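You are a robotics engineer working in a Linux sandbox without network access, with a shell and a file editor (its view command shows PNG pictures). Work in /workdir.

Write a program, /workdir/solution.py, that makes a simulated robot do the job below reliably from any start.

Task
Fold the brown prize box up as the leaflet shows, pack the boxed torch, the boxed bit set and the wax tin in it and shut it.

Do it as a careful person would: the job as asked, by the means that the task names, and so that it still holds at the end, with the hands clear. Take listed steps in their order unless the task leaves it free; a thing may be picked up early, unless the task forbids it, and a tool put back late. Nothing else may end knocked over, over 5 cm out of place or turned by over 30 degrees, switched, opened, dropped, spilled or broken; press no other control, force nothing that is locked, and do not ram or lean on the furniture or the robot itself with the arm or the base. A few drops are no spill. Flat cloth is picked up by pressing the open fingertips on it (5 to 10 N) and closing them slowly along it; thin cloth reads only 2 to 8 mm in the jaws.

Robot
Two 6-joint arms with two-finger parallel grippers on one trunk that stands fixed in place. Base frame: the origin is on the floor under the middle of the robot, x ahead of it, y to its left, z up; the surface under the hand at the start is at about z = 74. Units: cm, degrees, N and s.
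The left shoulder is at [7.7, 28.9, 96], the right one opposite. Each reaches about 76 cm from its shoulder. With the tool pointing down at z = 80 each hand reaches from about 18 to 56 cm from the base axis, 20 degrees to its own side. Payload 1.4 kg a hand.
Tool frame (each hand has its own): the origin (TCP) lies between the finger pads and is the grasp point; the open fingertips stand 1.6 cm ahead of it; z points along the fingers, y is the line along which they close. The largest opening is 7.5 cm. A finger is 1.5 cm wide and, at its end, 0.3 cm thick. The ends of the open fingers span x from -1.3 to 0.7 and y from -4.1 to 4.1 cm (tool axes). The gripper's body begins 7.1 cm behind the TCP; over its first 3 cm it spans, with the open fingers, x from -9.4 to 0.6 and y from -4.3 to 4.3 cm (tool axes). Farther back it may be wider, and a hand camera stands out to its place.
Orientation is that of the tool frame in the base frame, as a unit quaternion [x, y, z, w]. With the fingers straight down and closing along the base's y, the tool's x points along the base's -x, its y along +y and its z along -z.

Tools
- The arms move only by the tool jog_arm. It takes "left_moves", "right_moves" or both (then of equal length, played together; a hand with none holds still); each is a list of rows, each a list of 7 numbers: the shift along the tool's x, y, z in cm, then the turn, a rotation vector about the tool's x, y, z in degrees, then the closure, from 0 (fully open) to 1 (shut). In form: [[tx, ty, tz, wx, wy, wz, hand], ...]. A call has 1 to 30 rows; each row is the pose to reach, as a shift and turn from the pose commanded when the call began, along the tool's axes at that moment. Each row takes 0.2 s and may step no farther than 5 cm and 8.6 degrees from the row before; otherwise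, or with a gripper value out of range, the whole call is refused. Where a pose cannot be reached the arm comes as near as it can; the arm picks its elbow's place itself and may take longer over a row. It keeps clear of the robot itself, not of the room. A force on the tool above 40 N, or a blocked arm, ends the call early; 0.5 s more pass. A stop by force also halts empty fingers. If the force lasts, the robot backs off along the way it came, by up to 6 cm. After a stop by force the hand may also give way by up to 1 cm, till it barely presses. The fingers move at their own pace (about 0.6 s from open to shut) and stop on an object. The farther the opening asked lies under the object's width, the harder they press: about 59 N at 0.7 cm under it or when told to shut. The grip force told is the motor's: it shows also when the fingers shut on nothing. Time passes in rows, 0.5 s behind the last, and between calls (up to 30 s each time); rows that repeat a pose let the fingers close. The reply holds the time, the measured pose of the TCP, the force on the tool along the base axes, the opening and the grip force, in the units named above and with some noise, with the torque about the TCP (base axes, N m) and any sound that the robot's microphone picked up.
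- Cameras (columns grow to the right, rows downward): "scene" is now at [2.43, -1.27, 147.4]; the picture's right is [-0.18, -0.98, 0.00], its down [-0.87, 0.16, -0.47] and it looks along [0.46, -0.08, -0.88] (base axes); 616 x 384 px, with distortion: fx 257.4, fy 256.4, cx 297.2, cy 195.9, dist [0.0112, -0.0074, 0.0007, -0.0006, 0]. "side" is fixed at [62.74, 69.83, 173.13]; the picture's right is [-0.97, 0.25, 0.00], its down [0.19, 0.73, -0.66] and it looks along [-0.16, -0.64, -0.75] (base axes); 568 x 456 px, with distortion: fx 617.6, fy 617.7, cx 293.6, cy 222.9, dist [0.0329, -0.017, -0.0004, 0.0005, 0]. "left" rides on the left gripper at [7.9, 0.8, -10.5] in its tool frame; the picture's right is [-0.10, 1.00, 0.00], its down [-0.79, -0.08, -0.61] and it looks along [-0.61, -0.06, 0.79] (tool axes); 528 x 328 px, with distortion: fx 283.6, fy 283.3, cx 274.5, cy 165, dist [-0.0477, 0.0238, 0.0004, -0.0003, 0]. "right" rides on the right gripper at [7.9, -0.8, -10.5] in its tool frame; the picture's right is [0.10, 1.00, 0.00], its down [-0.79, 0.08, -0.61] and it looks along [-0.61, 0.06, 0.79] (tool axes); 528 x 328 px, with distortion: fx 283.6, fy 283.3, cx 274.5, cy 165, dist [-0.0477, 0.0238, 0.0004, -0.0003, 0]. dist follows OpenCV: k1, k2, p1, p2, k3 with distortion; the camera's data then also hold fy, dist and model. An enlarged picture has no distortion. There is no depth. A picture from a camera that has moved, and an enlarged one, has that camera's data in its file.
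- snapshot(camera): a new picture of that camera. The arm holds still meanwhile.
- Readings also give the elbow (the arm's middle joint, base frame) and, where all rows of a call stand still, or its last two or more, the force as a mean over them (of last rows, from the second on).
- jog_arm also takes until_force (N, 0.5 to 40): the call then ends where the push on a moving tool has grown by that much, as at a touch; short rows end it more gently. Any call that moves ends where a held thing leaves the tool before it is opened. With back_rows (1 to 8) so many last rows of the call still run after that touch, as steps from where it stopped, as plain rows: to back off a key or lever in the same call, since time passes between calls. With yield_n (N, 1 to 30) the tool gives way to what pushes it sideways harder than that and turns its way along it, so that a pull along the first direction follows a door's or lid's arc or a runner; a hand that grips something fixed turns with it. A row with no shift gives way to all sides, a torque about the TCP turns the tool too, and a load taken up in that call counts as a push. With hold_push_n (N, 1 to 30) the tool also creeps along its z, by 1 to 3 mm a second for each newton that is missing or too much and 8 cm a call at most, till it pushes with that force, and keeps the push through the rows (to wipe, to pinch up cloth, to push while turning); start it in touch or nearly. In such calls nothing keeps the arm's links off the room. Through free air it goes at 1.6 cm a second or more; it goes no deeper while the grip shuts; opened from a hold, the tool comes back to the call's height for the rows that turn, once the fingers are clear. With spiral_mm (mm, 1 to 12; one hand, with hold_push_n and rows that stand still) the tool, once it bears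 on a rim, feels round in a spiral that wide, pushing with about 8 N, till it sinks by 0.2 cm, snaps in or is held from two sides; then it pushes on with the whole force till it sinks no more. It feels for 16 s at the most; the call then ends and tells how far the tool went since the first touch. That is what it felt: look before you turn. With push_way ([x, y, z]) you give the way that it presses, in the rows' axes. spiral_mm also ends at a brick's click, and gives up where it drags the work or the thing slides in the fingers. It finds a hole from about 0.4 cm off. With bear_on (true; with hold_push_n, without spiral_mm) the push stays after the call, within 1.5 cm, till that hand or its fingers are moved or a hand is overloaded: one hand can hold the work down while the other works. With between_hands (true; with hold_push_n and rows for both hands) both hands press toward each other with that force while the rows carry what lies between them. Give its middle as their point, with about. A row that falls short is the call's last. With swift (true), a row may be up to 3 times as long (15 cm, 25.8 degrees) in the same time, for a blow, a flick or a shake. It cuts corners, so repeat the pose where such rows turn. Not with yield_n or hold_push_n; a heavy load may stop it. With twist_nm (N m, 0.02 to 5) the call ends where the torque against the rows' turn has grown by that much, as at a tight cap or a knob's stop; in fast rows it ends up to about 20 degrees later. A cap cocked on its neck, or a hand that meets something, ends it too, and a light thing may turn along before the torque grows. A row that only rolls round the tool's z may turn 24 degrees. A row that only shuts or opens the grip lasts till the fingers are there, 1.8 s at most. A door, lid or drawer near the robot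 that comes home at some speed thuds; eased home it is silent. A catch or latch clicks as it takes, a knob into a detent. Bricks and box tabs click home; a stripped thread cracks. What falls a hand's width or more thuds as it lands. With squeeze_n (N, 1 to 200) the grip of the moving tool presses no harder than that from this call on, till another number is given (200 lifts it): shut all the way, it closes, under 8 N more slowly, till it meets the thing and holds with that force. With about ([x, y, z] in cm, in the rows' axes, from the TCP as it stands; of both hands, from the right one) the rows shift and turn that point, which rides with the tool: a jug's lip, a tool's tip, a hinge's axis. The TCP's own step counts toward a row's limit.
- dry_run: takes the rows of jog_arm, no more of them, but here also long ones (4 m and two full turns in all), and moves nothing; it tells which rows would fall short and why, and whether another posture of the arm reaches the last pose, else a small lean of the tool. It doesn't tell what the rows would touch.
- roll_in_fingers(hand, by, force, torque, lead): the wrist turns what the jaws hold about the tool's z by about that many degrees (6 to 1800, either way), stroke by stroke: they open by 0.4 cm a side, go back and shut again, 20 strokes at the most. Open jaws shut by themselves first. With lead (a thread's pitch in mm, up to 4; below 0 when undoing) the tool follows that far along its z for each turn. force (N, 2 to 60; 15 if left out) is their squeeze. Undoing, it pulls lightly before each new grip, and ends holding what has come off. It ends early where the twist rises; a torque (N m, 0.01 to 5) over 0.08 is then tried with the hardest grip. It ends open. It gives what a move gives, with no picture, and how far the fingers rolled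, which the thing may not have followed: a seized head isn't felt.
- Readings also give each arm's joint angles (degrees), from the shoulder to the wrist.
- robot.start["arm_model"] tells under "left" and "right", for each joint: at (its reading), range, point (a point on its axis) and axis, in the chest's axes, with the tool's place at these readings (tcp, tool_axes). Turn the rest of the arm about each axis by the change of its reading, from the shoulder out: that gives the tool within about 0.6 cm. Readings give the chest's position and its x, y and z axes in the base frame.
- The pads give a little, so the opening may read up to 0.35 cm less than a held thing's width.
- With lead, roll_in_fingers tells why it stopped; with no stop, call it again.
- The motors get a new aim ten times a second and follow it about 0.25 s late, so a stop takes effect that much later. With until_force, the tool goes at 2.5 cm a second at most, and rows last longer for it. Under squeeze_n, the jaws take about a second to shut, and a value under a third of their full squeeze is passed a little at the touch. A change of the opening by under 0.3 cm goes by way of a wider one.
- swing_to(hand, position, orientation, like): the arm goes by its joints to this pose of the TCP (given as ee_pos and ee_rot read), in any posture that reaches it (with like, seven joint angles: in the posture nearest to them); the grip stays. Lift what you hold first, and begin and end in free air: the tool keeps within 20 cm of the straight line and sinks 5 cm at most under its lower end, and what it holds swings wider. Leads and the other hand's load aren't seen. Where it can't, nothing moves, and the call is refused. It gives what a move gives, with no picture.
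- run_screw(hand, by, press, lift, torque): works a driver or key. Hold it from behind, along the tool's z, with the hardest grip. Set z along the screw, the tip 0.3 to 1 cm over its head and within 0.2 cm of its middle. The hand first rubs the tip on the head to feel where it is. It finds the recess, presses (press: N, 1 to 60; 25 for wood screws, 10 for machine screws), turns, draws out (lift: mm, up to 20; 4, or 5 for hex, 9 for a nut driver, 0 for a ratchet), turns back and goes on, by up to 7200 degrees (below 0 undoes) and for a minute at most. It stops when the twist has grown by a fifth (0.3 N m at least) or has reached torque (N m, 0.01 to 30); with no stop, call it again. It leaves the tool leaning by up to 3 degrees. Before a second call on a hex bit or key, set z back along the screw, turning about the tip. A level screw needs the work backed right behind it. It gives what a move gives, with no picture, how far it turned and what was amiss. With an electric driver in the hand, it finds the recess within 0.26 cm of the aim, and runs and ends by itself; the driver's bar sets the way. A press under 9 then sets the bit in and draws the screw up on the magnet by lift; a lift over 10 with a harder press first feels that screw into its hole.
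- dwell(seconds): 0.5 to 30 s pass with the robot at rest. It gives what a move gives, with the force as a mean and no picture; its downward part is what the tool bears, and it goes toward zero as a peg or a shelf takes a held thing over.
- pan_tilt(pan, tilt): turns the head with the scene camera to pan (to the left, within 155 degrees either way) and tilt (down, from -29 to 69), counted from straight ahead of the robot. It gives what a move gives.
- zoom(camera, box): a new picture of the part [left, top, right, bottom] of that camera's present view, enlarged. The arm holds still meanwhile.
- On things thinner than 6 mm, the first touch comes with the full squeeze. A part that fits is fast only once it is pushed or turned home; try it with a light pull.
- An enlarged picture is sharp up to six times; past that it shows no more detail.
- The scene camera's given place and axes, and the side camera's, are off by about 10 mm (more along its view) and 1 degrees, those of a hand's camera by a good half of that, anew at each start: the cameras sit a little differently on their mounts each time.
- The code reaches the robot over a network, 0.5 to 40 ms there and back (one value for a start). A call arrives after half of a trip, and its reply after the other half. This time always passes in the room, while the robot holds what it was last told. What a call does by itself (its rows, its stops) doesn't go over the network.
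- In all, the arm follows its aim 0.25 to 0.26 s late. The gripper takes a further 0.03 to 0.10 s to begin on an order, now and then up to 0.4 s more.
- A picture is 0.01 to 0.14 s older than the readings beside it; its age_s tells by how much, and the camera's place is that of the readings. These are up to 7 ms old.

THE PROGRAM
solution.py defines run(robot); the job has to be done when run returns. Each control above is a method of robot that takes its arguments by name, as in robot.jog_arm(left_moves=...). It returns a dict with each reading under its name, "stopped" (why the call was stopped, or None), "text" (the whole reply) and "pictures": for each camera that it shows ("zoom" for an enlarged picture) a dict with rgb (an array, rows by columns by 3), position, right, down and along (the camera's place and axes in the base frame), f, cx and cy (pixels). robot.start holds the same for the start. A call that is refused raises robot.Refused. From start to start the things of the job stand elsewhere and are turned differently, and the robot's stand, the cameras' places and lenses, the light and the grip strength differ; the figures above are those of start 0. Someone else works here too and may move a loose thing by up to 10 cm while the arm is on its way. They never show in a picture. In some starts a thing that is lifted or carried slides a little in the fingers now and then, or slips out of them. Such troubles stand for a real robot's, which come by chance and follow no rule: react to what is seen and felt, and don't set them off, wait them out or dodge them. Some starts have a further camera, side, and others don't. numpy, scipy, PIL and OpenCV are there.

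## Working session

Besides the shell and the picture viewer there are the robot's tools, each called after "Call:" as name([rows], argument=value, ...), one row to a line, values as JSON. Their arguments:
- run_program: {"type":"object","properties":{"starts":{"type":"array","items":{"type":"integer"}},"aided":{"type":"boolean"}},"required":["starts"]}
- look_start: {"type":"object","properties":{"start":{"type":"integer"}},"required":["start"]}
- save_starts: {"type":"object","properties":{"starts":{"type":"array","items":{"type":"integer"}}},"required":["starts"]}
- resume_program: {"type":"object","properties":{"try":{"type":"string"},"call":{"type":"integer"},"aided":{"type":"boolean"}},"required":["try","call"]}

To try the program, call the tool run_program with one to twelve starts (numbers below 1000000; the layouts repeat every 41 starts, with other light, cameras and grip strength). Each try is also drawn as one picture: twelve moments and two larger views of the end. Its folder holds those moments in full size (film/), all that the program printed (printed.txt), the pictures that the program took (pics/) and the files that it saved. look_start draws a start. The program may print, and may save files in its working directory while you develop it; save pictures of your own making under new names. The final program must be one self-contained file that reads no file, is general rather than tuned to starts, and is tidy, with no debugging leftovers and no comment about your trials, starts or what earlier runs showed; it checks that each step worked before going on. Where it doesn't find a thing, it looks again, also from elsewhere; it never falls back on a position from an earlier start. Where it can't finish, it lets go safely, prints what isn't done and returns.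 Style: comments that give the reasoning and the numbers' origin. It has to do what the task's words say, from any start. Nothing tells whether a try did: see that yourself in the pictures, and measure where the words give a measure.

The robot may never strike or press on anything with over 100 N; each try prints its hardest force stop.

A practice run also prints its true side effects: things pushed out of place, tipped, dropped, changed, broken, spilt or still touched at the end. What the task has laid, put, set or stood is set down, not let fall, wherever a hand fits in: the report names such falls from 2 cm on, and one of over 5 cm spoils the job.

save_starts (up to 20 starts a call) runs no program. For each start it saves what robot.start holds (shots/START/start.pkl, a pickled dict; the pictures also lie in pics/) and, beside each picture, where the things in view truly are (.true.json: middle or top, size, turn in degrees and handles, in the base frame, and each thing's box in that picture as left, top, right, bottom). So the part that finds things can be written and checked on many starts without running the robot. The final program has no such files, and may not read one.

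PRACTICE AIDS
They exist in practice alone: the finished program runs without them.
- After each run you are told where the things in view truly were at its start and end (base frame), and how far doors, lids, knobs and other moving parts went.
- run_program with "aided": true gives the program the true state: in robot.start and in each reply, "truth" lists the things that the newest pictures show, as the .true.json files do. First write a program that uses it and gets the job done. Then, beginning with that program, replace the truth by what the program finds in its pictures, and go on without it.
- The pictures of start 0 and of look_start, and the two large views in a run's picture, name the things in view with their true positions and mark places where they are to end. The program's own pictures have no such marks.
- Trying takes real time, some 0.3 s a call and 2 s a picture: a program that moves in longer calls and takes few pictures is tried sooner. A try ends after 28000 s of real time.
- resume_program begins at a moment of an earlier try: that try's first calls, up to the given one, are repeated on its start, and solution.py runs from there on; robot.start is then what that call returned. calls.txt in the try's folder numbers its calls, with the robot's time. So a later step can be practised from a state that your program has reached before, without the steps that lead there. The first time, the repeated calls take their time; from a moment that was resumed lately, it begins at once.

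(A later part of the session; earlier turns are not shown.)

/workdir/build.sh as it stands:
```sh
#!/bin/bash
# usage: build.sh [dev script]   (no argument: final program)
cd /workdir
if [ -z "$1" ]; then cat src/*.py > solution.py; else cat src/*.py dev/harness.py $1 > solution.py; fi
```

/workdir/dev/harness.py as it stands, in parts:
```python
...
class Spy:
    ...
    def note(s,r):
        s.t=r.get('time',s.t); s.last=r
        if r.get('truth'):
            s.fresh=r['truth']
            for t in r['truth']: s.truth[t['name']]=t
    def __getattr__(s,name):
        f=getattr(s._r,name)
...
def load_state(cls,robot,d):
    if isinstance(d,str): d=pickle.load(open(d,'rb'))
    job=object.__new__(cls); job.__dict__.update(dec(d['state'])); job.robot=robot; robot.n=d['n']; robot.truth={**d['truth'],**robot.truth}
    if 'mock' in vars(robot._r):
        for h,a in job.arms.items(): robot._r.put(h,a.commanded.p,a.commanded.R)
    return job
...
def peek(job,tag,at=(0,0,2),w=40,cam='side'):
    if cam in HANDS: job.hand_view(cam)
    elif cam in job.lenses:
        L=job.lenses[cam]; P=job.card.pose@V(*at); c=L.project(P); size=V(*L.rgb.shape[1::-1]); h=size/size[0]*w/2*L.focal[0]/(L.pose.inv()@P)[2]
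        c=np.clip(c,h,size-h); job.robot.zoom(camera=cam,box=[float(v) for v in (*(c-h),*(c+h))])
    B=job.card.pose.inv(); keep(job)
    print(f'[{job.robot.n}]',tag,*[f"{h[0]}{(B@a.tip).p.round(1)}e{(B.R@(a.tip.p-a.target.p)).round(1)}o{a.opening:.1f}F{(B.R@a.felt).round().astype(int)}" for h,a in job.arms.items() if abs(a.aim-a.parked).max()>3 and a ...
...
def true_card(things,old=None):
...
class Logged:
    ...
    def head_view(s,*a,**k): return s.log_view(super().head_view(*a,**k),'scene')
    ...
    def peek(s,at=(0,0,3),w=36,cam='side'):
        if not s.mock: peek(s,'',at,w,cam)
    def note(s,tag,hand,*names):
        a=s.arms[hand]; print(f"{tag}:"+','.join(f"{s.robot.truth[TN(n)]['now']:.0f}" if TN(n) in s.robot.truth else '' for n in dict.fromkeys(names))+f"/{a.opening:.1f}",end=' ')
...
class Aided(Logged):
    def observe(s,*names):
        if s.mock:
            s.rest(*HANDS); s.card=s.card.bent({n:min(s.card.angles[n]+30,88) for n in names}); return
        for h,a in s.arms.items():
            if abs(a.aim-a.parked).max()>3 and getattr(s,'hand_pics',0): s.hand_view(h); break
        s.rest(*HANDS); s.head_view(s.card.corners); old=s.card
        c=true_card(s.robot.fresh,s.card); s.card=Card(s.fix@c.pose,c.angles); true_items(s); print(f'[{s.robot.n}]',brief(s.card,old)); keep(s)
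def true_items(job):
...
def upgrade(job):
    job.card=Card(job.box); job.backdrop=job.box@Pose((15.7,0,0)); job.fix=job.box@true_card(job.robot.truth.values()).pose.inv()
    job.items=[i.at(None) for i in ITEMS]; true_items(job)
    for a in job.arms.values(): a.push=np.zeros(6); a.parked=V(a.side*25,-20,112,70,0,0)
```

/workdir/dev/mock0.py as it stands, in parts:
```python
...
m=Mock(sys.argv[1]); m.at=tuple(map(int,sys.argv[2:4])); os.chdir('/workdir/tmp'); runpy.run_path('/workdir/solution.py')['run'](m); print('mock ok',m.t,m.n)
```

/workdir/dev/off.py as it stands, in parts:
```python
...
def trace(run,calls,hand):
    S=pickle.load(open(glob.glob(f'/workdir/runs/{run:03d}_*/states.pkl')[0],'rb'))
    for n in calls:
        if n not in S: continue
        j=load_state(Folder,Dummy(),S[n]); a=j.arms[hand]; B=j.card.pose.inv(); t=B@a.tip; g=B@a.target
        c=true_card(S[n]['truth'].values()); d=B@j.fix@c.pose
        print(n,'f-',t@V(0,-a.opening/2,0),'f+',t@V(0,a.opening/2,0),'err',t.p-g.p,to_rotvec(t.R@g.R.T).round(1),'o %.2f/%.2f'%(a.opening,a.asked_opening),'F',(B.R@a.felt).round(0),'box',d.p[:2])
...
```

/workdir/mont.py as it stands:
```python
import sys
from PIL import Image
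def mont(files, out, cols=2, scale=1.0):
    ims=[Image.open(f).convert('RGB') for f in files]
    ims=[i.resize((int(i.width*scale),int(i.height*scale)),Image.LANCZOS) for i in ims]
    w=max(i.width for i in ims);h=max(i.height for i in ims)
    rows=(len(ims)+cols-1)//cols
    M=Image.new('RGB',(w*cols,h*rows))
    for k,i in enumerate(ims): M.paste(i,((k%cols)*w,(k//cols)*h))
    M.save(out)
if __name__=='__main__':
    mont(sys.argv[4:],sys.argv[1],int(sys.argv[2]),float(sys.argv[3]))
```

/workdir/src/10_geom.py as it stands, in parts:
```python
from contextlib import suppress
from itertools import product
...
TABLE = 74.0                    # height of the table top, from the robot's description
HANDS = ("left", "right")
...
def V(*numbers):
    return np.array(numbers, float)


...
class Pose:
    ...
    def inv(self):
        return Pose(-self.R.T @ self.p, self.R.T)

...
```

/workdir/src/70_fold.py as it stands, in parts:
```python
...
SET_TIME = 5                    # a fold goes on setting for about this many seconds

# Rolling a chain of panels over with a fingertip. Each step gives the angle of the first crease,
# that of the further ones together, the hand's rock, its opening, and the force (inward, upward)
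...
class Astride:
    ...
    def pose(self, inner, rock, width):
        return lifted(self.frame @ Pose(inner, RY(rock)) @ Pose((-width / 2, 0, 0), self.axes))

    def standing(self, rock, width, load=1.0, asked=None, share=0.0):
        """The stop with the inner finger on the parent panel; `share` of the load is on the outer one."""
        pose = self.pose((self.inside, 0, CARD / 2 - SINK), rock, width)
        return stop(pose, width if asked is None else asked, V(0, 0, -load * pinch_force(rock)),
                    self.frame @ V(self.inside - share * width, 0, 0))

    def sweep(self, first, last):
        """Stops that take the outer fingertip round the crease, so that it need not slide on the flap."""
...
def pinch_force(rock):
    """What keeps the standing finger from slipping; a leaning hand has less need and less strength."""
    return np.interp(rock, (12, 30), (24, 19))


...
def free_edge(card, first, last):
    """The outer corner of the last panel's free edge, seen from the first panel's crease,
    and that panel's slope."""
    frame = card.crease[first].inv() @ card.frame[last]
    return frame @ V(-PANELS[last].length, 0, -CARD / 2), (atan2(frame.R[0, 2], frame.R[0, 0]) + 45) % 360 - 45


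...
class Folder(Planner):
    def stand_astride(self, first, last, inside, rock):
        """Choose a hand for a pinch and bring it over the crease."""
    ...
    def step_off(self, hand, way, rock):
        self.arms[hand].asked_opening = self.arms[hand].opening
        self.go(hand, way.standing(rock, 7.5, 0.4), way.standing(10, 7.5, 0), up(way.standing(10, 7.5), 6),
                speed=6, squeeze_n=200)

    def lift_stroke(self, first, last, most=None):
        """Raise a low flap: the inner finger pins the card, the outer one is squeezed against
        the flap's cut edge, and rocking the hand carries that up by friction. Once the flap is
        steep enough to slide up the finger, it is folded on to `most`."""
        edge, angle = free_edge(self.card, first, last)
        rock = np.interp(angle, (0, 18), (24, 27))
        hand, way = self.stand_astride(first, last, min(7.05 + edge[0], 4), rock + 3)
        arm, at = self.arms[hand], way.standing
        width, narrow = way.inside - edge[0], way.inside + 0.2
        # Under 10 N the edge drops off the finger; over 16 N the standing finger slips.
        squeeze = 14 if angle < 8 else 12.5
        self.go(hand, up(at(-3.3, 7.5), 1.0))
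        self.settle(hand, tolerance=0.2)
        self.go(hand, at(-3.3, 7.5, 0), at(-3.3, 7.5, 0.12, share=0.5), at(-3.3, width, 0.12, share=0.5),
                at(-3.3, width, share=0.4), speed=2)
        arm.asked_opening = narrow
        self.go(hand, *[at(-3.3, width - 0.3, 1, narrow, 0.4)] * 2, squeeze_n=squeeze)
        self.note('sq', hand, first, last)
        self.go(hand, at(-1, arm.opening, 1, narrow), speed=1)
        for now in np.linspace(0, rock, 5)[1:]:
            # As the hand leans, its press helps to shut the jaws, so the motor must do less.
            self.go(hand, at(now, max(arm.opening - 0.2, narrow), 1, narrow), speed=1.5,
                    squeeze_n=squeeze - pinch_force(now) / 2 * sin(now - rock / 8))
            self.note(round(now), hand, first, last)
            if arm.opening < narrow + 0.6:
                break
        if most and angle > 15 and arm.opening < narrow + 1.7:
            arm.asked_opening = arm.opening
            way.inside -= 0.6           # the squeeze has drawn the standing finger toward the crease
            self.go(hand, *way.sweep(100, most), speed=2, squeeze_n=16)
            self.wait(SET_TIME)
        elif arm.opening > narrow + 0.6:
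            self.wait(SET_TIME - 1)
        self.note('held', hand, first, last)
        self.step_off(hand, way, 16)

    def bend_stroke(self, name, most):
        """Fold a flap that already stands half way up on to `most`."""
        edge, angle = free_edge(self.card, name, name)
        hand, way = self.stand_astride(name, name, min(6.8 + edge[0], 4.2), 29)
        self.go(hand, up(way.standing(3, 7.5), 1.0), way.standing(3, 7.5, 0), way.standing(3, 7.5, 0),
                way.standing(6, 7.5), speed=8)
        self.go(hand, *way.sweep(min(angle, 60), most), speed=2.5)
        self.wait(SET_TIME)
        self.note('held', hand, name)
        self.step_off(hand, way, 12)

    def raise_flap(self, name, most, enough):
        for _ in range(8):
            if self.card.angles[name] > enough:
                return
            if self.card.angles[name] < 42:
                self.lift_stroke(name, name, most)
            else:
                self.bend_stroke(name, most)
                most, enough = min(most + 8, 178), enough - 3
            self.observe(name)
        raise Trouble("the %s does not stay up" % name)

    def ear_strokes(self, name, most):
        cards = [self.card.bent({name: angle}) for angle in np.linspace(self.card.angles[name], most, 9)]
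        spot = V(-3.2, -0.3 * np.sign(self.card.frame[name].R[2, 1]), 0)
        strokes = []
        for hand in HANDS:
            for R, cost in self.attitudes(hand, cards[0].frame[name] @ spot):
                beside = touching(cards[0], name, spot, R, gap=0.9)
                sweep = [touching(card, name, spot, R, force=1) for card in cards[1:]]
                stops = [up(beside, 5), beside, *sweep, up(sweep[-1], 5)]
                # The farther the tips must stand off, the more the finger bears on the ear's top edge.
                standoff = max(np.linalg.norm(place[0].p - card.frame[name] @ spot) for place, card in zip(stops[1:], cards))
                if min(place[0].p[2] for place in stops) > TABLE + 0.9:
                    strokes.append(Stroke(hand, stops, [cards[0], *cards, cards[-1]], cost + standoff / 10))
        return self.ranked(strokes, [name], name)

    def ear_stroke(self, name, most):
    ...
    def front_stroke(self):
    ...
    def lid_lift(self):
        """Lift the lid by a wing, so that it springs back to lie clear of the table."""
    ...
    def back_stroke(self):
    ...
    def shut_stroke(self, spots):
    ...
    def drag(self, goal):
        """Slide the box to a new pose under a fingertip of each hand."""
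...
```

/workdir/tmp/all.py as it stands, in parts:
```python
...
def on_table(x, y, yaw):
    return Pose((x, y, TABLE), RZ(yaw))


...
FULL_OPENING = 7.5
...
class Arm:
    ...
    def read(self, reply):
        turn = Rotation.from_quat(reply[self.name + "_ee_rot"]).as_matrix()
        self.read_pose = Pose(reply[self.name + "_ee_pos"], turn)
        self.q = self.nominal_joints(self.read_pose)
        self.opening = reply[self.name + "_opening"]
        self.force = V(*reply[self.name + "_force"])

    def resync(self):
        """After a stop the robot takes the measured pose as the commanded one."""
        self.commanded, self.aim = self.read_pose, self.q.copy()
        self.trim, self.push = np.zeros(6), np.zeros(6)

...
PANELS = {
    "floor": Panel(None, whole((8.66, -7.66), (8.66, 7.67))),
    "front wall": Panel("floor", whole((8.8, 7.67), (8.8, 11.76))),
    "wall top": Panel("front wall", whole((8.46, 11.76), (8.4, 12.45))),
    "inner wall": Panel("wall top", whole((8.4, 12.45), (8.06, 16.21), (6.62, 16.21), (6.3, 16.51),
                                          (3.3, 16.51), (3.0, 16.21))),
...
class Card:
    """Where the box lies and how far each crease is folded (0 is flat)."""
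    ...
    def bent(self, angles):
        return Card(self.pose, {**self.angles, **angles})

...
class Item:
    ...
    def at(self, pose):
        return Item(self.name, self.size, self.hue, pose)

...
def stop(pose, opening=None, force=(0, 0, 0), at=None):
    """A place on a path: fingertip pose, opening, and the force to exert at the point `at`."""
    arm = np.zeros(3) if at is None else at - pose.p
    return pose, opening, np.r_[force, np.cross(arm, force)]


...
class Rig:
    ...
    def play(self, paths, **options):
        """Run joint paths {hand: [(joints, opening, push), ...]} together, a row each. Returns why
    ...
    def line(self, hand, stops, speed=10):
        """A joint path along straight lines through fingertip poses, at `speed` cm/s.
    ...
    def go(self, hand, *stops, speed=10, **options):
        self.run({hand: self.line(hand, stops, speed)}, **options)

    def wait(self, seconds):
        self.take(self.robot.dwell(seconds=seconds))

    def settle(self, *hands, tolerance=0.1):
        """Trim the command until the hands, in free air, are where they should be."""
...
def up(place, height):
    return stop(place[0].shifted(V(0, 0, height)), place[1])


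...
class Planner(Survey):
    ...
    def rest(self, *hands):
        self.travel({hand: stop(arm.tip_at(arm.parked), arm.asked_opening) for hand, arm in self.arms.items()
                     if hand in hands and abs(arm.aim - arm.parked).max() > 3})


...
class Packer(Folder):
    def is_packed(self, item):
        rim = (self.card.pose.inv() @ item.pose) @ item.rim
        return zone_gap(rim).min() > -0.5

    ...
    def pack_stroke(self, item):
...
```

```bash
cd /workdir; python - <<'E'
s=open('src/70_fold.py').read()
a=s.index("        # Under 10 N the edge"); b=s.index("        if most and angle > 15")
s=s[:a]+'''        self.go(hand, up(at(-3.3, 7.5), 1.0))
        self.settle(hand, tolerance=0.2)
        self.go(hand, at(-3.3, 7.5, 0), at(-3.3, 7.5, 0.12, share=0.5), at(-3.3, width, 0.12, share=0.5),
                at(-3.3, width, share=0.4), speed=2)
        arm.asked_opening = narrow
        # As the hand leans, its press helps to shut the jaws, so the motor must do less,
        # or the standing finger would slip.
        squeezes = (16, 13, 10.5) if angle < 8 else (12, 9.5, 8)
        self.go(hand, *[at(-3.3, width - 0.3, 1, narrow, 0.4)] * 2, squeeze_n=squeezes[0])
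        self.note('sq', hand, first, last)
        self.go(hand, at(-1, arm.opening, 1, narrow), speed=1)
        for now, squeeze in zip(np.linspace(rock / 2, rock, 3), squeezes):
            self.go(hand, at(now, max(arm.opening - 0.25, narrow), 1, narrow), speed=0.5 if angle < 8 else 1.2,
                    squeeze_n=squeeze)
            self.note(round(now), hand, first, last)
            if arm.opening < narrow + 0.6:
                break
'''+s[b:]
s=s.replace("return np.interp(rock, (12, 30), (24, 19))","return np.interp(rock, (12, 30), (22, 18))")
s=s.replace("V(0, 0, -load * pinch_force(rock)),\n","self.frame.R @ V(0.1, 0, -1) * load * pinch_force(rock),\n")
a=s.index("    def raise_flap"); b=s.index("    def ear_strokes")
s=s[:a]+s[b:]
open('src/70_fold.py','w').write(s)
s=open('dev/harness.py').read()
s=s.replace("c=true_card(s.robot.fresh,s.card);","c=Card(true_card(near,s.card).pose,true_card(s.robot.truth.values(),s.card).angles);").replace("        s.rest(*HANDS); s.head_view(s.card.corners)","        near=s.robot.rich; s.rest(*HANDS); s.head_view(s.card.corners)")
s=s.replace("            s.fresh=r['truth']\n","            s.fresh=r['truth']\n            if not hasattr(s,'rich') or sum(t['name'].endswith(('side','front wall','back wall')) for t in s.fresh)>1: s.rich=s.fresh\n")
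open('dev/harness.py','w').write(s)
E
cat > src/90_job.py <<'E'


# ------------------------------------------------------------------ the job

class Job(Packer):
    def let_go(self):
        """From wherever a stroke broke off: stop pressing, free the fingers and lift them clear."""
        for hand, arm in self.arms.items():
            tip = arm.tip
            if tip.p[2] < TABLE + 20:
                opening = arm.opening if arm.opening < 0.1 else min(arm.opening + 1.5, FULL_OPENING)
                with suppress(Trouble):
                    self.play({hand: self.line(hand, [stop(tip, opening), up(stop(tip, opening), 6)])}, squeeze_n=200)

    def flap_step(self, name, most):
        if self.card.angles[name] < 42:
            return "lift the " + name, lambda _: self.lift_stroke(name, name, most)
        return "bend the " + name, lambda tries: self.bend_stroke(name, min(most + 8 * tries, 178))

    def next_step(self):
        """The first thing on the leaflet that is still to do: its name and how to do it."""
        angles = self.card.angles

        def short(name, enough):
            return angles[name] < enough - 4 * self.tries["bend the " + name]

        if angles["wall top"] + angles["inner wall"] < 160:
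            for name in ("near side", "far side"):
                if short(name, 70):
                    return self.flap_step(name, 142)
            for name in ("near front ear", "far front ear"):
                if short(name, 64):
                    return "bend the " + name, lambda tries: self.ear_stroke(name, 135 + 10 * tries)
            if free_edge(self.card, "front wall", "inner wall")[0][2] < 1.3:
                return "lift the inner wall", lambda _: self.lift_stroke("wall top", "inner wall")
            return "roll the front wall", lambda _: self.front_stroke()
        for name in ("near back ear", "far back ear"):
            if short(name, 64):
                return "bend the " + name, lambda tries: self.ear_stroke(name, 135 + 10 * tries)
        if angles["back wall"] < 12:
            for name, most in (("near wing", 165), ("far wing", 165), ("lid flap", 172)):
                if short(name, 88):
                    return self.flap_step(name, most)
            return "lift the lid", lambda _: self.lid_lift()
        if angles["back wall"] < 38:
            return "raise the back wall", lambda _: self.back_stroke()
        for item in self.items:
            if not self.is_packed(item):
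                return "pack the " + item.name, lambda _: self.pack_stroke(item)
        if angles["back wall"] + angles["lid"] < 174:
            spots = np.array([self.card.pose.inv() @ (item.pose @ V(0, 0, item.size[2] / 2)) for item in self.items])
            return "shut the lid", lambda _: self.shut_stroke(spots)
        return None
E
sed -i 's/^from contextlib import suppress/from collections import Counter\nfrom contextlib import suppress/' src/10_geom.py
cat >> dev/harness.py <<'E'
FAKE={'roll the front wall':{n:90 for n in('front wall','wall top','inner wall','near side','far side','near front ear','far front ear')},'lift the inner wall':{'wall top':14,'inner wall':11},
 'lift the lid':{'back wall':22,'lid':1},'raise the back wall':{'back wall':52,'lid':8},'shut the lid':{'back wall':90,'lid':90}}
def drive(job,until=(),most={}):
    while True:
        step=job.next_step()
        if not step: print('DONE'); return
        what,do=step
        if what in until or job.tries[what]>=most.get(what.split()[0],{'lift':6,'bend':3}.get(what.split()[0],1)): print('HALT',what); return
        print(what.replace(' the',''),end=' ')
        try: do(job.tries[what])
        except Trouble as e: print('TROUBLE',str(e)[:90]); job.peek(); job.let_go()
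        job.tries[what]+=1
        if job.mock:
            n=what.split(' the ')[1]; job.card=job.card.bent(FAKE.get(what,{n:min(job.card.angles[n]+45,78 if 'ear' in n or 'side' in n else 95)} if n in PANELS else {})); print()
        job.observe()
E
cat > dev/x.py <<'E'
class Dev(Aided,Job): pass
def script(robot):
    job=load_state(Dev,robot,'/workdir/runs/010_start16/ck_cal.pkl'); upgrade(job); job.hand_pics=1; job.tries=Counter()
    drive(job)
E
sed -i "s/print(f'\[{s.robot.n}\]',brief(s.card,old))/print(f'[{s.robot.n} {s.robot.t:.0f}s]',brief(s.card,old))/" dev/harness.py
./build.sh dev/x.py; time python dev/mock0.py 16 2>&1 | tail -12 | cut -c1-200
```

```text
lift lid <0.94 r[  8 -22]z[ 0 -5] l[-5  3]z[-2  3]> 
raise back wall <0.19 r[ -3 -26]z[ 0 -6] l[0 3]z[-3  5]> 
pack boxed torch <0.85 l[16 30]z[-3  0]> grip 0.0

pack boxed bit set <0.85 l[-9 27]z[-2 -1]> grip 0.0

pack wax tin <0.75 l[ 1 33]z[0 0]> grip 0.0

shut lid <0.88 r[  0 -19]z[-2 -6] l[4 2]z[0 6]> 
DONE
end call 289 t 547.4999999999997 cpu 29
mock ok 547.4999999999997 231
real	0m29.250s
user	0m26.982s
sys	0m2.085s
```

Call:
resume_program(try="runs/010_start16", call=58, aided=true)

```text
start 16: the program ran to its end; ended at 336 s after 125 calls; force stops 2, the hardest at 40 N; side effects: none; picture: runs/032_start16/film.png
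truly, at the start (base frame, cm): brown prize box middle [40.1, -11.9, 74.1], turned -177.0 degrees; boxed torch middle [54.6, 19.0, 75.3], turned -179.0 degrees; brown prize box inside top [40.1, -12.1, 74.3], turned -177.0 degrees; boxed bit set middle [30.2, 15.0, 75.0], turned -155.0 degrees; wax tin middle [40.4, 21.6, 75.0], turned 174.0 degrees; brown prize box right side middle [29.4, -12.4, 74.1], turned to 0.0 degrees (shut 90.0, open 0.0); brown prize box right front ear middle [29.0, -2.5, 74.1], turned to -0.0 degrees (shut 90.0, open 0.0); brown prize box right back ear middle [29.8, -22.0, 74.1], turned to 0.0 degrees (shut 90.0, open 0.0); brown prize box front wall middle [39.7, -2.2, 74.1], turned to -0.0 degrees (shut 90.0, open 0.0); steel ball middle [37.3, 32.0, 75.9], turned -90.0 degrees; brown prize box wall top middle [39.5, 0.2, 74.1], turned to 0.0 degrees (shut 90.0, open 0.0); brown prize box inner wall middle [39.4, 2.5, 74.1], turned to 0.0 degrees (shut 90.0, open 0.0); steel ball middle [37.3, 36.0, 75.9], turned -90.0 degrees; brown prize box back wall middle [40.5, -21.6, 74.1], turned to -0.0 degrees (shut 90.0, open 0.0); teal cell middle [41.5, 33.8, 75.7], turned -90.0 degrees; thumb nut middle [30.2, 39.5, 74.6], turned -90.0 degrees
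truly, at the end (base frame, cm): brown prize box middle [42.8, -10.8, 74.1], turned -180.0 degrees; boxed torch middle [54.6, 19.0, 75.3], turned -179.0 degrees; brown prize box inside top [42.8, -11.0, 74.3], turned -180.0 degrees; boxed bit set middle [30.2, 15.0, 75.0], turned -155.0 degrees; wax tin middle [40.4, 21.6, 75.0], turned 174.0 degrees; thumb nut middle [30.2, 39.5, 74.6], turned -90.0 degrees; thumb nut middle [30.2, 45.5, 74.6], turned -90.0 degrees; steel ball middle [37.3, 36.0, 75.9], turned -90.0 degrees; steel ball middle [37.3, 40.0, 75.9], turned -90.0 degrees; steel ball middle [37.3, 32.0, 75.9], turned -90.0 degrees; steel ball middle [37.3, 44.0, 75.9], turned -90.0 degrees; teal cell middle [41.5, 33.8, 75.7], turned -90.0 degrees; teal cell middle [41.5, 42.2, 75.7], turned -90.0 degrees; brown prize box right lid wing middle [33.1, -30.0, 74.2], turned to 0.1 degrees (shut 90.0, open 0.0); control board middle [46.4, 38.0, 76.8], turned -90.0 degrees; brown prize box right back ear middle [33.6, -20.5, 76.1], turned to 0.1 degrees (shut 90.0, open 0.0)
truly, parts that move: brown prize box right side turns from 90 (shut) to 0 (open) degrees: 0 at the start, 0 to 131.5 on the way, 74.5 at the end; brown prize box right front ear turns from 90 (shut) to 0 (open) degrees: -0 at the start, -0.2 to -0 on the way, -0.2 at the end; brown prize box right back ear turns from 90 (shut) to 0 (open) degrees: 0 at the start, 0 to 0.2 on the way, 0.1 at the end; brown prize box front wall turns from 90 (shut) to 0 (open) degrees: -0 at the start, -0 to 0.6 on the way, 0.4 at the end; brown prize box wall top turns from 90 (shut) to 0 (open) degrees: 0 at the start, 0 to 0 on the way, -0 at the end; brown prize box inner wall turns from 90 (shut) to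 0 (open) degrees: 0 at the start, 0 to 0 on the way, -0 at the end; brown prize box back wall turns from 90 (shut) to 0 (open) degrees: -0 at the start, -0 to 1.6 on the way, 0 at the end; brown prize box right lid wing turns from 90 (shut) to 0 (open) degrees: 0 at the start, 0 to 0.1 on the way, 0.1 at the end
lift near side <1.00 r[-9  0]z[-1  0]> sq:0/6.5 12:3/4.4 18:3/3.2 held:3/3.2 [69 138s] (38.7,-12.0,4.3) ns=3
lift near side <1.00 r[-9  0]z[-1  0]> sq:3/6.5 12:29/6.3 18:38/5.9 24:43/5.3 held:43/5.3 [82 169s] (38.9,-12.1,4.0) ns=21
lift near side <1.00 r[-9  0]z[-1  0]> sq:21/6.5 14:49/5.2 20:55/4.4 27:55/3.5 held:58/3.5 [99 201s] (40.2,-12.1,2.3) ns=31
lift near side <1.00 r[-9  0]z[-1  0]> sq:31/6.6 14:71/5.2 20:99/3.6 held:131/2.0 [112 229s] (40.1,-12.2,2.4) ns=75
lift far side <0.65 r[ 9 -2]z[1 0]> sq:0/6.7 12:25/6.5 18:6/3.4 held:6/3.4 [125 252s] (40.5,-12.1,2.1) fs=6
lift far side <0.42 r[ 9 -2]z[1 0]> sq:7/6.5 13:32/5.7   >>[135] stopped in row 4 (right hand): the force on the tool passed its limit at 40 N (the readings are from after the stop); the commanded pose is now the me
TROUBLE a move was stopped (stopped in row 4 (right hand): the force on the tool passed its limit 
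[136]  r[10.  -1.9  1.2]e[ 0.  -0.1 -0. ]o4.8F[0 0 0] (41.2,-12.0,0.5) fs=11
[140 274s] (40.0,-12.2,1.9) fs=11
lift far side <0.74 r[ 9 -2]z[1 0]> sq:-0/5.4   >>[148] stopped in row 2 (right hand): the force on the tool passed its limit at 40 N (the readings are from after the stop); the commanded pose is now the me
TROUBLE a move was stopped (stopped in row 2 (right hand): the force on the tool passed its limit 
[149]  r[10.1 -2.   0.2]e[ 0.  -0.1 -0. ]o4.9F[0 0 0] (41.7,-11.5,1.1) fs=2
[153 290s] (40.8,-11.7,1.9) fs=7
lift far side <0.16 r[ 9 -2]z[1 0]> sq:0/4.1   >>[162] stopped in row 19 (right hand): the arm was blocked (hand on something outside); the commanded pose is now the measured one
TROUBLE a move was stopped (stopped in row 19 (right hand): the arm was blocked (hand on something
[163]  r[10.4 -1.9  1. ]e[ 0.  -0.1 -0. ]o3.3F[0 0 0] (42.1,-11.4,1.4) 
[167 314s] (41.1,-11.5,2.3) 
lift far side <-0.03 r[ 9 -2]z[1 0]> sq:1/5.5   >>[176] stopped in row 19 (right hand): the arm was blocked (hand on something outside); the commanded pose is now the measured one
TROUBLE a move was stopped (stopped in row 19 (right hand): the arm was blocked (hand on something
[177]  r[ 9.7 -1.9  1. ]e[ 0.  -0.1 -0. ]o3.3F[0 0 0] (42.7,-10.9,1.6) 
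[181 336s] (41.7,-10.9,1.7) 
lift far side TROUBLE no hand can reach the far side
[182]  (42.6,-10.9,1.4) 
[183 336s] (41.7,-10.9,1.7) 
HALT lift the far side
end call 183 t 335.5 cpu 3
```

```bash
cd /workdir; cat > tmp/a1.py <<'E'
import sys;sys.path.insert(0,'/workdir/dev')
from off import *
trace(32,[61,62,63,64,87,88,89,90,91,92,117,118,119,120,121,131,132,133,134,135,145,146,147,148,159,160,161,162],'right')
E
python tmp/a1.py; ls runs/032*/pics | tail -20 | tr '\n' ' '; python mont.py tmp/m.png 2 1 runs/032*/pics/136_zoom.png runs/032*/pics/163_zoom.png
```

```text
61 f- [-6.18 -0.03 -0.03] f+ [-13.27  -0.05  -0.27] err [-0.56 -0.04  0.1 ] [-0.2  1.4  0.2] o 7.10/7.05 F [  3.  -1. -25.] box [-0. -0.]
62 f- [-6.29 -0.01 -0.02] f+ [-12.82  -0.03  -0.25] err [-0.54 -0.02  0.11] [-0.3  1.2  0.2] o 6.54/3.21 F [  3.  -1. -26.] box [-0.12  0.01]
63 f- [-6.31 -0.02 -0.04] f+ [-12.84  -0.04  -0.03] err [-0.66 -0.03  0.08] [-0.3  1.1  0.2] o 6.53/3.21 F [ -0.  -1. -27.] box [-0.11  0.  ]
64 f- [-6.28  0.15 -0.02] f+ [-10.58   0.1    0.85] err [ 0.29  0.13 -0.19] [ 0.3 -0.6  0.6] o 4.38/3.21 F [ -1.  -0. -21.] box [-0.23  0.05]
87 f- [-5.55 -0.1   0.96] f+ [-13.04  -0.1    0.55] err [-0.11 -0.1   0.02] [-0.   0.1 -0. ] o 7.50/7.50 F [-0. -0. -1.] box [-0.01  0.01]
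88 f- [-5.87 -0.01 -0.02] f+ [-12.96   0.01  -0.28] err [-0.46  0.    0.1 ] [ 0.   1.2 -0.1] o 7.09/7.05 F [  2.  -1. -26.] box [-0.01  0.01]
89 f- [-6.01 -0.02 -0.04] f+ [-12.55  -0.03  -0.27] err [-0.47 -0.03  0.09] [-0.1  1.2  0. ] o 6.54/3.42 F [  2.  -1. -26.] box [-0.11  0.06]
90 f- [-6.34  0.02 -0.06] f+ [-12.45   0.01   0.02] err [-0.69  0.01  0.09] [-0.   1.8  0.1] o 6.11/3.42 F [ -0.  -1. -27.] box [-0.04  0.04]
91 f- [-6.43  0.11 -0.02] f+ [-11.5    0.11   1.36] err [-0.68  0.11  0.03] [ 0.3  1.7 -0. ] o 5.25/3.42 F [  0.  -1. -22.] box [0.06 0.05]
92 f- [-6.75  0.13 -0.01] f+ [-10.78   0.13   1.67] err [-0.98  0.13  0.02] [ 0.4  2.4 -0.1] o 4.37/3.42 F [  1.  -1. -19.] box [0.44 0.01]
117 f- [ 5.67 -2.21 -0.31] f+ [12.73 -2.16 -0.71] err [ 0.03 -0.18 -0.26] [-0.8 -0.1  0.5] o 7.07/7.05 F [ -2.   0. -23.] box [-0.01  0.01]
118 f- [ 5.79 -2.19 -0.34] f+ [12.44 -2.15 -0.72] err [ 0.1  -0.17 -0.29] [-0.8 -0.1  0.4] o 6.66/3.21 F [ -2.   1. -23.] box [0.12 0.01]
119 f- [ 6.01 -2.13 -0.24] f+ [12.65 -2.09 -0.29] err [ 0.36 -0.11 -0.16] [-0.7 -0.6  0.4] o 6.64/3.21 F [  1.   1. -25.] box [0.12 0.01]
120 f- [ 5.51 -2.23 -0.32] f+ [11.83 -2.19  0.96] err [-0.1  -0.21 -0.3 ] [-0.9  0.6  0.2] o 6.45/3.21 F [  1.   1. -25.] box [0.11 0.02]
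121 f- [ 5.76 -2.29 -0.3 ] f+ [ 9.   -2.25  0.58] err [-1.22 -0.27 -0.77] [-1.3  2.8  0.4] o 3.36/3.21 F [  2.   1. -23.] box [0.32 0.  ]
131 f- [ 5.74 -2.11 -0.32] f+ [12.79 -2.1  -0.69] err [ 0.11 -0.11 -0.25] [-0.5 -0.3  0.1] o 7.06/7.05 F [ -1.  -0. -21.] box [-0.04 -0.01]
132 f- [ 5.9  -2.08 -0.24] f+ [12.4  -2.08 -0.58] err [ 0.14 -0.08 -0.17] [-0.5 -0.3  0. ] o 6.51/3.22 F [ -1.  -0. -21.] box [ 0.04 -0.02]
133 f- [ 5.97 -2.18 -0.27] f+ [12.45 -2.19 -0.29] err [ 0.32 -0.18 -0.17] [ 0.1 -0.8 -0.1] o 6.48/3.22 F [  0.   1. -23.] box [ 0.05 -0.02]
134 f- [ 6.15 -2.27 -0.28] f+ [11.67 -2.26  0.97] err [ 0.23 -0.27 -0.28] [-0.4 -0.2  0. ] o 5.66/3.22 F [  1.   1. -23.] box [-0.04 -0.03]
135 f- [ 7.72 -1.92  0.46] f+ [12.33 -1.98  1.86] err [1.82 0.05 0.34] [ 0.7  1.9 -0.4] o 4.82/3.22 F [  8.   6. -37.] box [-0.29 -0.08]
145 f- [ 5.16 -2.2   0.92] f+ [12.64 -2.2   0.37] err [-0.44 -0.2  -0.09] [-0.5  0.9  0. ] o 7.50/7.50 F [2. 1. 3.] box [0.55 0.42]
146 f- [ 5.23 -2.36 -0.12] f+ [12.27 -2.36 -0.54] err [-0.37 -0.36 -0.08] [-0.7  0.1  0. ] o 7.06/7.05 F [ -1.   1. -19.] box [0.65 0.45]
147 f- [ 6.72 -2.36 -0.37] f+ [12.13 -2.39 -0.5 ] err [ 0.45 -0.37 -0.19] [-0.7 -1.9 -0.3] o 5.41/3.25 F [ -2.   1. -18.] box [0.57 0.46]
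148 f- [ 7.69 -1.95  0.25] f+ [12.59 -1.99  0.24] err [1.83 0.03 0.35] [ 0.8 -0.9 -0.4] o 4.91/3.25 F [  2.   3. -33.] box [0.67 0.49]
159 f- [ 5.58 -2.19 -0.19] f+ [12.63 -2.16 -0.56] err [-0.05 -0.17 -0.12] [-0.  -0.3  0.2] o 7.06/7.05 F [ -1.   0. -19.] box [0.31 0.12]
160 f- [ 7.74 -2.28 -0.3 ] f+ [11.87 -2.29 -0.37] err [ 0.8  -0.29 -0.09] [-0.2 -2.3 -0.1] o 4.13/3.22 F [ -2.   1. -18.] box [0.21 0.11]
161 f- [ 7.8  -2.32 -0.37] f+ [11.02 -2.36 -0.22] err [ 1.71 -0.34 -0.21] [-0.5 -3.7 -0.5] o 3.23/3.22 F [ -1.   1. -20.] box [0.17 0.09]
162 f- [ 8.89 -1.85  0.5 ] f+ [11.95 -1.96  1.6 ] err [3.21 0.09 0.74] [ 0.9 -7.1 -1.7] o 3.26/3.22 F [ -4.  -0. -17.] box [0.26 0.14]
184_right.json 184_right.png 186_zoom.json 186_zoom.png 198_zoom.json 198_zoom.png 200_right.json 200_right.png 202_zoom.json 202_zoom.png 213_zoom.json 213_zoom.png 215_right.json 215_right.png 217_zoom.json 217_zoom.png 218_zoom.json 218_zoom.png 219_zoom.json 219_zoom.png Traceback (most recent call last):
  File "/workdir/mont.py", line 12, in <module>
    mont(sys.argv[4:],sys.argv[1],int(sys.argv[2]),float(sys.argv[3]))
    ~~~~^^^^^^^^^^^^^^^^^^^^^^^^^^^^^^^^^^^^^^^^^^^^^^^^^^^^^^^^^^^^^^
  File "/workdir/mont.py", line 4, in mont
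    ims=[Image.open(f).convert('RGB') for f in files]
         ~~~~~~~~~~^^^
    fp = builtins.open(filename, "rb")
FileNotFoundError: [Errno 2] No such file or directory: 'runs/032*/pics/136_zoom.png'
```

View /workdir/tmp/m.png

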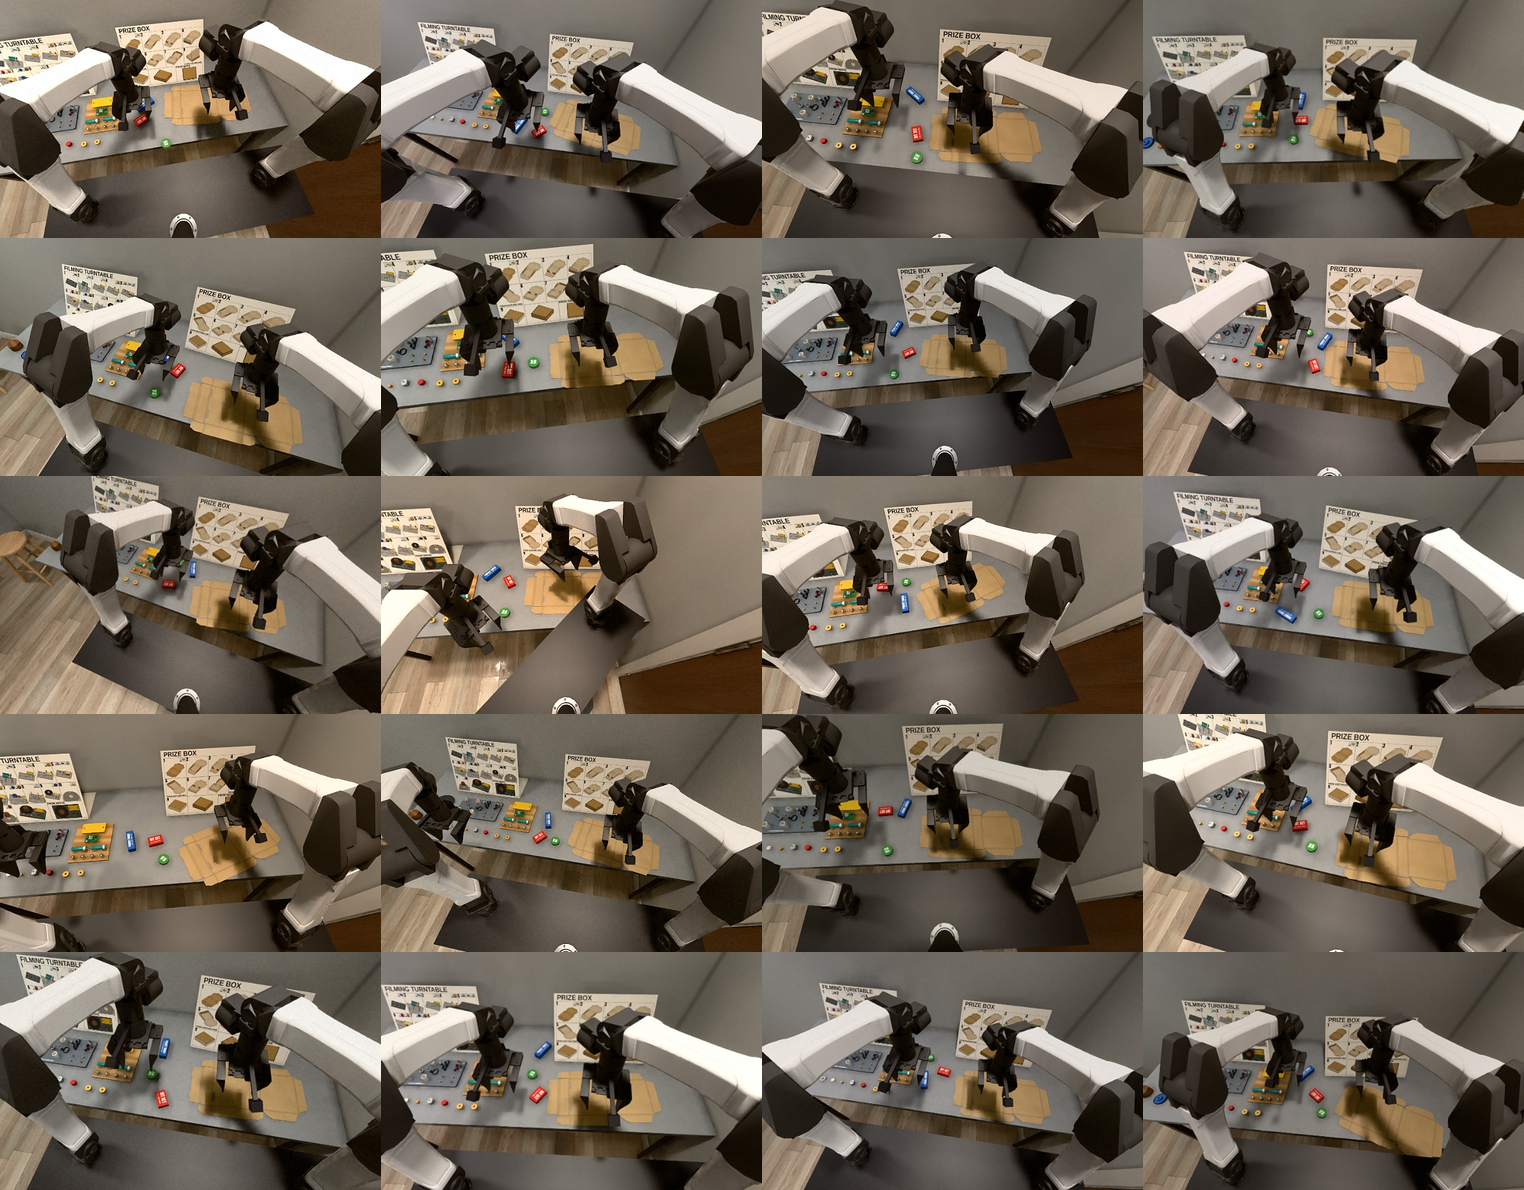

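```bash
cd /workdir; python - <<'E'
s=open('src/70_fold.py').read()
a=s.index("    def lift_stroke"); b=s.index("    def bend_stroke")
s=s[:a]+'''    def lift_stroke(self, first, last, most=None):
        """Raise a low flap: the inner finger pins the card, the outer one is squeezed against
        the flap's cut edge, and rocking the hand carries that up by friction. Each lift leaves
        the edge higher, so the next takes it deeper in the jaws. Once the flap is steep enough
        to slide up the finger, it is folded on to `most`."""
        edge, angle = free_edge(self.card, first, last)
        hand, way = self.stand_astride(first, last, min(7.05 + edge[0], 4), 31)
        arm, at = self.arms[hand], way.standing
        width, narrow = way.inside - edge[0], way.inside + 0.2
        self.go(hand, up(at(-3.3, 7.5), 1.0))
        self.settle(hand, tolerance=0.2)
        seat, speed = [at(-3.3, 7.5, 0), at(-3.3, 7.5, 0.12, share=0.5), at(-3.3, width, 0.12, share=0.5)], 2.5
        for share, steps in LIFTS[int(angle > 6) + int(angle > 20):None if most else 2]:
            self.go(hand, *seat, at(-3.3, width, share=share), speed=speed, squeeze_n=200)
            arm.asked_opening = narrow
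            self.go(hand, *[at(-3.3, width - 0.3, 1, narrow, share)] * 2, squeeze_n=steps[0][1])
            self.note('| sq', hand, first, last)
            for rock, squeeze in steps:
                self.go(hand, at(rock, max(arm.opening - abs(rock) / 60, narrow), 1, narrow), speed=1.5, squeeze_n=squeeze)
                self.note(rock, hand, first, last)
                if arm.opening < narrow + 0.8:
                    break
            else:
                self.wait(SET_TIME / 2)
                self.note('w', hand, first, last)
            if most and steps is not LIFTS[0][1] and arm.opening < narrow + 1.2:
                arm.asked_opening = arm.opening
                way.inside -= 0.3           # the squeeze has drawn the standing finger toward the crease
                self.go(hand, *way.sweep(100, most), speed=2, squeeze_n=16)
                self.wait(SET_TIME)
                self.note('held', hand, first, last)
                break
            arm.asked_opening = arm.opening
            seat, speed = [at(rock / 2, 7.5), at(-3.3, 7.5)], 6
        self.step_off(hand, way, 16)

'''+s[b:]
s=s.replace("return np.interp(rock, (12, 30), (22, 18))","return np.interp(rock, (12, 30), (19, 17))")
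s=s.replace("self.frame.R @ V(0.1, 0, -1) * load * pinch_force(rock),\n","V(0, 0, -load * pinch_force(rock)),\n")
s=s.replace('''# Rolling a chain''','''# The lifts of a pinch: the share of the press that first keeps the outer finger on the table,
# then steps of rock and squeeze. As the hand leans, its press helps to shut the jaws, so the
# motor must do less, or the standing finger would slip (friction is about 0.8).
LIFTS = [(0.3, [(-1, 11), (5, 11), (12, 11)]), (0.1, [(10, 9), (19, 8), (26, 6.5)])] + 2 * [
    (0.05, [(10, 9), (18, 7), (25, 5.5), (30, 5)])]

# Rolling a chain''')
open('src/70_fold.py','w').write(s)
s=open('src/90_job.py').read()
s=s.replace("""                with suppress(Trouble):
                    self.play({hand: self.line(hand, [stop(tip, opening), up(stop(tip, opening), 6)])}, squeeze_n=200)""","""                arm.resync()
                arm.asked_opening = arm.opening
                with suppress(Trouble):
                    self.play({hand: self.line(hand, [stop(tip, opening), up(stop(tip, opening), 6)])}, squeeze_n=200)""").replace("                arm.resync()\n","")
open('src/90_job.py','w').write(s)
E
cat > dev/x.py <<'E'
class Dev(Aided,Job): pass
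def script(robot):
    job=load_state(Dev,robot,'/workdir/runs/010_start16/ck_cal.pkl'); upgrade(job); job.hand_pics=1; job.tries=Counter()
    job.drag(on_table(34.5,-12,0)); job.observe()
    drive(job,most={'lift':2})
E
cat > pk.sh <<'E'
#!/bin/bash
# pk.sh cols scale pattern last-N [skip]: montage of the last N side zooms of the newest run
cd /workdir; rm -f tmp/m.png; r=$(ls -d runs/* | tail -1); python mont.py tmp/m.png $1 $2 $(ls $r/peek_*.png | head -n -${4:-0} | tail -$3)
E
chmod +x pk.sh
sed -i 's/c=np.clip(c,h,size-h); job.robot.zoom(camera=cam,box=\[float(v) for v in (\*(c-h),\*(c+h))\])/c=np.clip(c,h,size-h); im=job.robot.zoom(camera=cam,box=[float(v) for v in (*(c-h),*(c+h))])["pictures"]["zoom"]["rgb"]; cv2.imwrite(f"peek_{job.robot.n:04d}.png",cv2.putText(im[...,::-1].copy(),str(job.robot.n),(4,22),0,0.8,(0,255,255),2))/' dev/harness.py
./build.sh dev/x.py; python dev/mock0.py 16 2>&1 | tail -3 | cut -c1-200
```

```text
  File "/workdir/solution.py", line 978, in route
    raise Trouble("there is no free way for the %s hand" % hand)
<run_path>.Trouble: there is no free way for the left hand
```

Call:
resume_program(try="runs/010_start16", call=58, aided=true)

```text
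start 16: the program ran to its end; ended at 202 s after 44 calls; force stops 0; side effects: none; picture: runs/033_start16/film.png
truly, at the start (base frame, cm): brown prize box middle [40.1, -11.9, 74.1], turned -177.0 degrees; boxed torch middle [54.6, 19.0, 75.3], turned -179.0 degrees; brown prize box inside top [40.1, -12.1, 74.3], turned -177.0 degrees; boxed bit set middle [30.2, 15.0, 75.0], turned -155.0 degrees; wax tin middle [40.4, 21.6, 75.0], turned 174.0 degrees; brown prize box right side middle [29.4, -12.4, 74.1], turned to 0.0 degrees (shut 90.0, open 0.0); brown prize box right front ear middle [29.0, -2.5, 74.1], turned to -0.0 degrees (shut 90.0, open 0.0); brown prize box right back ear middle [29.8, -22.0, 74.1], turned to 0.0 degrees (shut 90.0, open 0.0); brown prize box front wall middle [39.7, -2.2, 74.1], turned to -0.0 degrees (shut 90.0, open 0.0); steel ball middle [37.3, 32.0, 75.9], turned -90.0 degrees; brown prize box wall top middle [39.5, 0.2, 74.1], turned to 0.0 degrees (shut 90.0, open 0.0); brown prize box inner wall middle [39.4, 2.5, 74.1], turned to 0.0 degrees (shut 90.0, open 0.0); steel ball middle [37.3, 36.0, 75.9], turned -90.0 degrees; brown prize box back wall middle [40.5, -21.6, 74.1], turned to -0.0 degrees (shut 90.0, open 0.0); teal cell middle [41.5, 33.8, 75.7], turned -90.0 degrees; thumb nut middle [30.2, 39.5, 74.6], turned -90.0 degrees
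truly, at the end (base frame, cm): brown prize box middle [35.7, -11.5, 74.2], turned -177.0 degrees; boxed torch middle [54.6, 19.0, 75.3], turned -179.0 degrees; brown prize box inside top [35.7, -11.7, 74.3], turned -177.0 degrees; boxed bit set middle [30.2, 15.0, 75.0], turned -155.0 degrees; wax tin middle [40.4, 21.6, 75.0], turned 174.0 degrees; thumb nut middle [30.2, 39.5, 74.6], turned -90.0 degrees; thumb nut middle [30.2, 45.5, 74.6], turned -90.0 degrees; steel ball middle [37.3, 36.0, 75.9], turned -90.0 degrees; steel ball middle [37.3, 40.0, 75.9], turned -90.0 degrees; steel ball middle [37.3, 32.0, 75.9], turned -90.0 degrees; steel ball middle [37.3, 44.0, 75.9], turned -90.0 degrees; brown prize box right lid wing middle [26.9, -31.2, 74.2], turned to 0.3 degrees (shut 90.0, open 0.0); brown prize box lid flap middle [37.1, -39.2, 74.2], turned to 0.2 degrees (shut 90.0, open 0.0); teal cell middle [41.5, 33.8, 75.7], turned -90.0 degrees; teal cell middle [41.5, 42.2, 75.7], turned -90.0 degrees; brown prize box lid middle [36.6, -30.4, 74.1], turned to 0.0 degrees (shut 90.0, open 0.0)
truly, parts that move: brown prize box right side turns from 90 (shut) to 0 (open) degrees: 0 at the start, 0 to 39.5 on the way, 15.9 at the end; brown prize box right front ear turns from 90 (shut) to 0 (open) degrees: -0 at the start, -0 to 0.1 on the way, 0.1 at the end; brown prize box right back ear turns from 90 (shut) to 0 (open) degrees: 0 at the start, 0 to 0.5 on the way, 0.5 at the end; brown prize box front wall turns from 90 (shut) to 0 (open) degrees: -0 at the start, -0 to 0.2 on the way, 0.2 at the end; brown prize box wall top turns from 90 (shut) to 0 (open) degrees: 0 at the start, 0 to 0 on the way, -0 at the end; brown prize box inner wall turns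 from 90 (shut) to 0 (open) degrees: 0 at the start, 0 to 0 on the way, -0 at the end; brown prize box back wall turns from 90 (shut) to 0 (open) degrees: -0 at the start, -0 to 0.1 on the way, -0 at the end; brown prize box right lid wing turns from 90 (shut) to 0 (open) degrees: 0 at the start, 0 to 0.3 on the way, 0.3 at the end
[65 130s] (36.4,-12.1,2.7) 
lift near side <1.00 r[-9  0]z[-1  0]> | sq:0/6.7 -1:3/6.7 5:0/5.4 12:0/3.4 | sq:0/6.7 10:0/3.5 held:0/1.8 [82 164s] (35.5,-12.0,3.3) 
lift near side <1.00 r[-9  0]z[-1  0]> | sq:0/6.8 -1:3/6.8 5:14/6.7 12:3/3.4 | sq:3/6.7 10:24/6.6 19:40/6.3 26:16/3.9 held:16/1.8 [102 202s] (34.7,-11.9,4.4) ns=16
HALT lift the near side
end call 102 t 202.1 cpu 2
```

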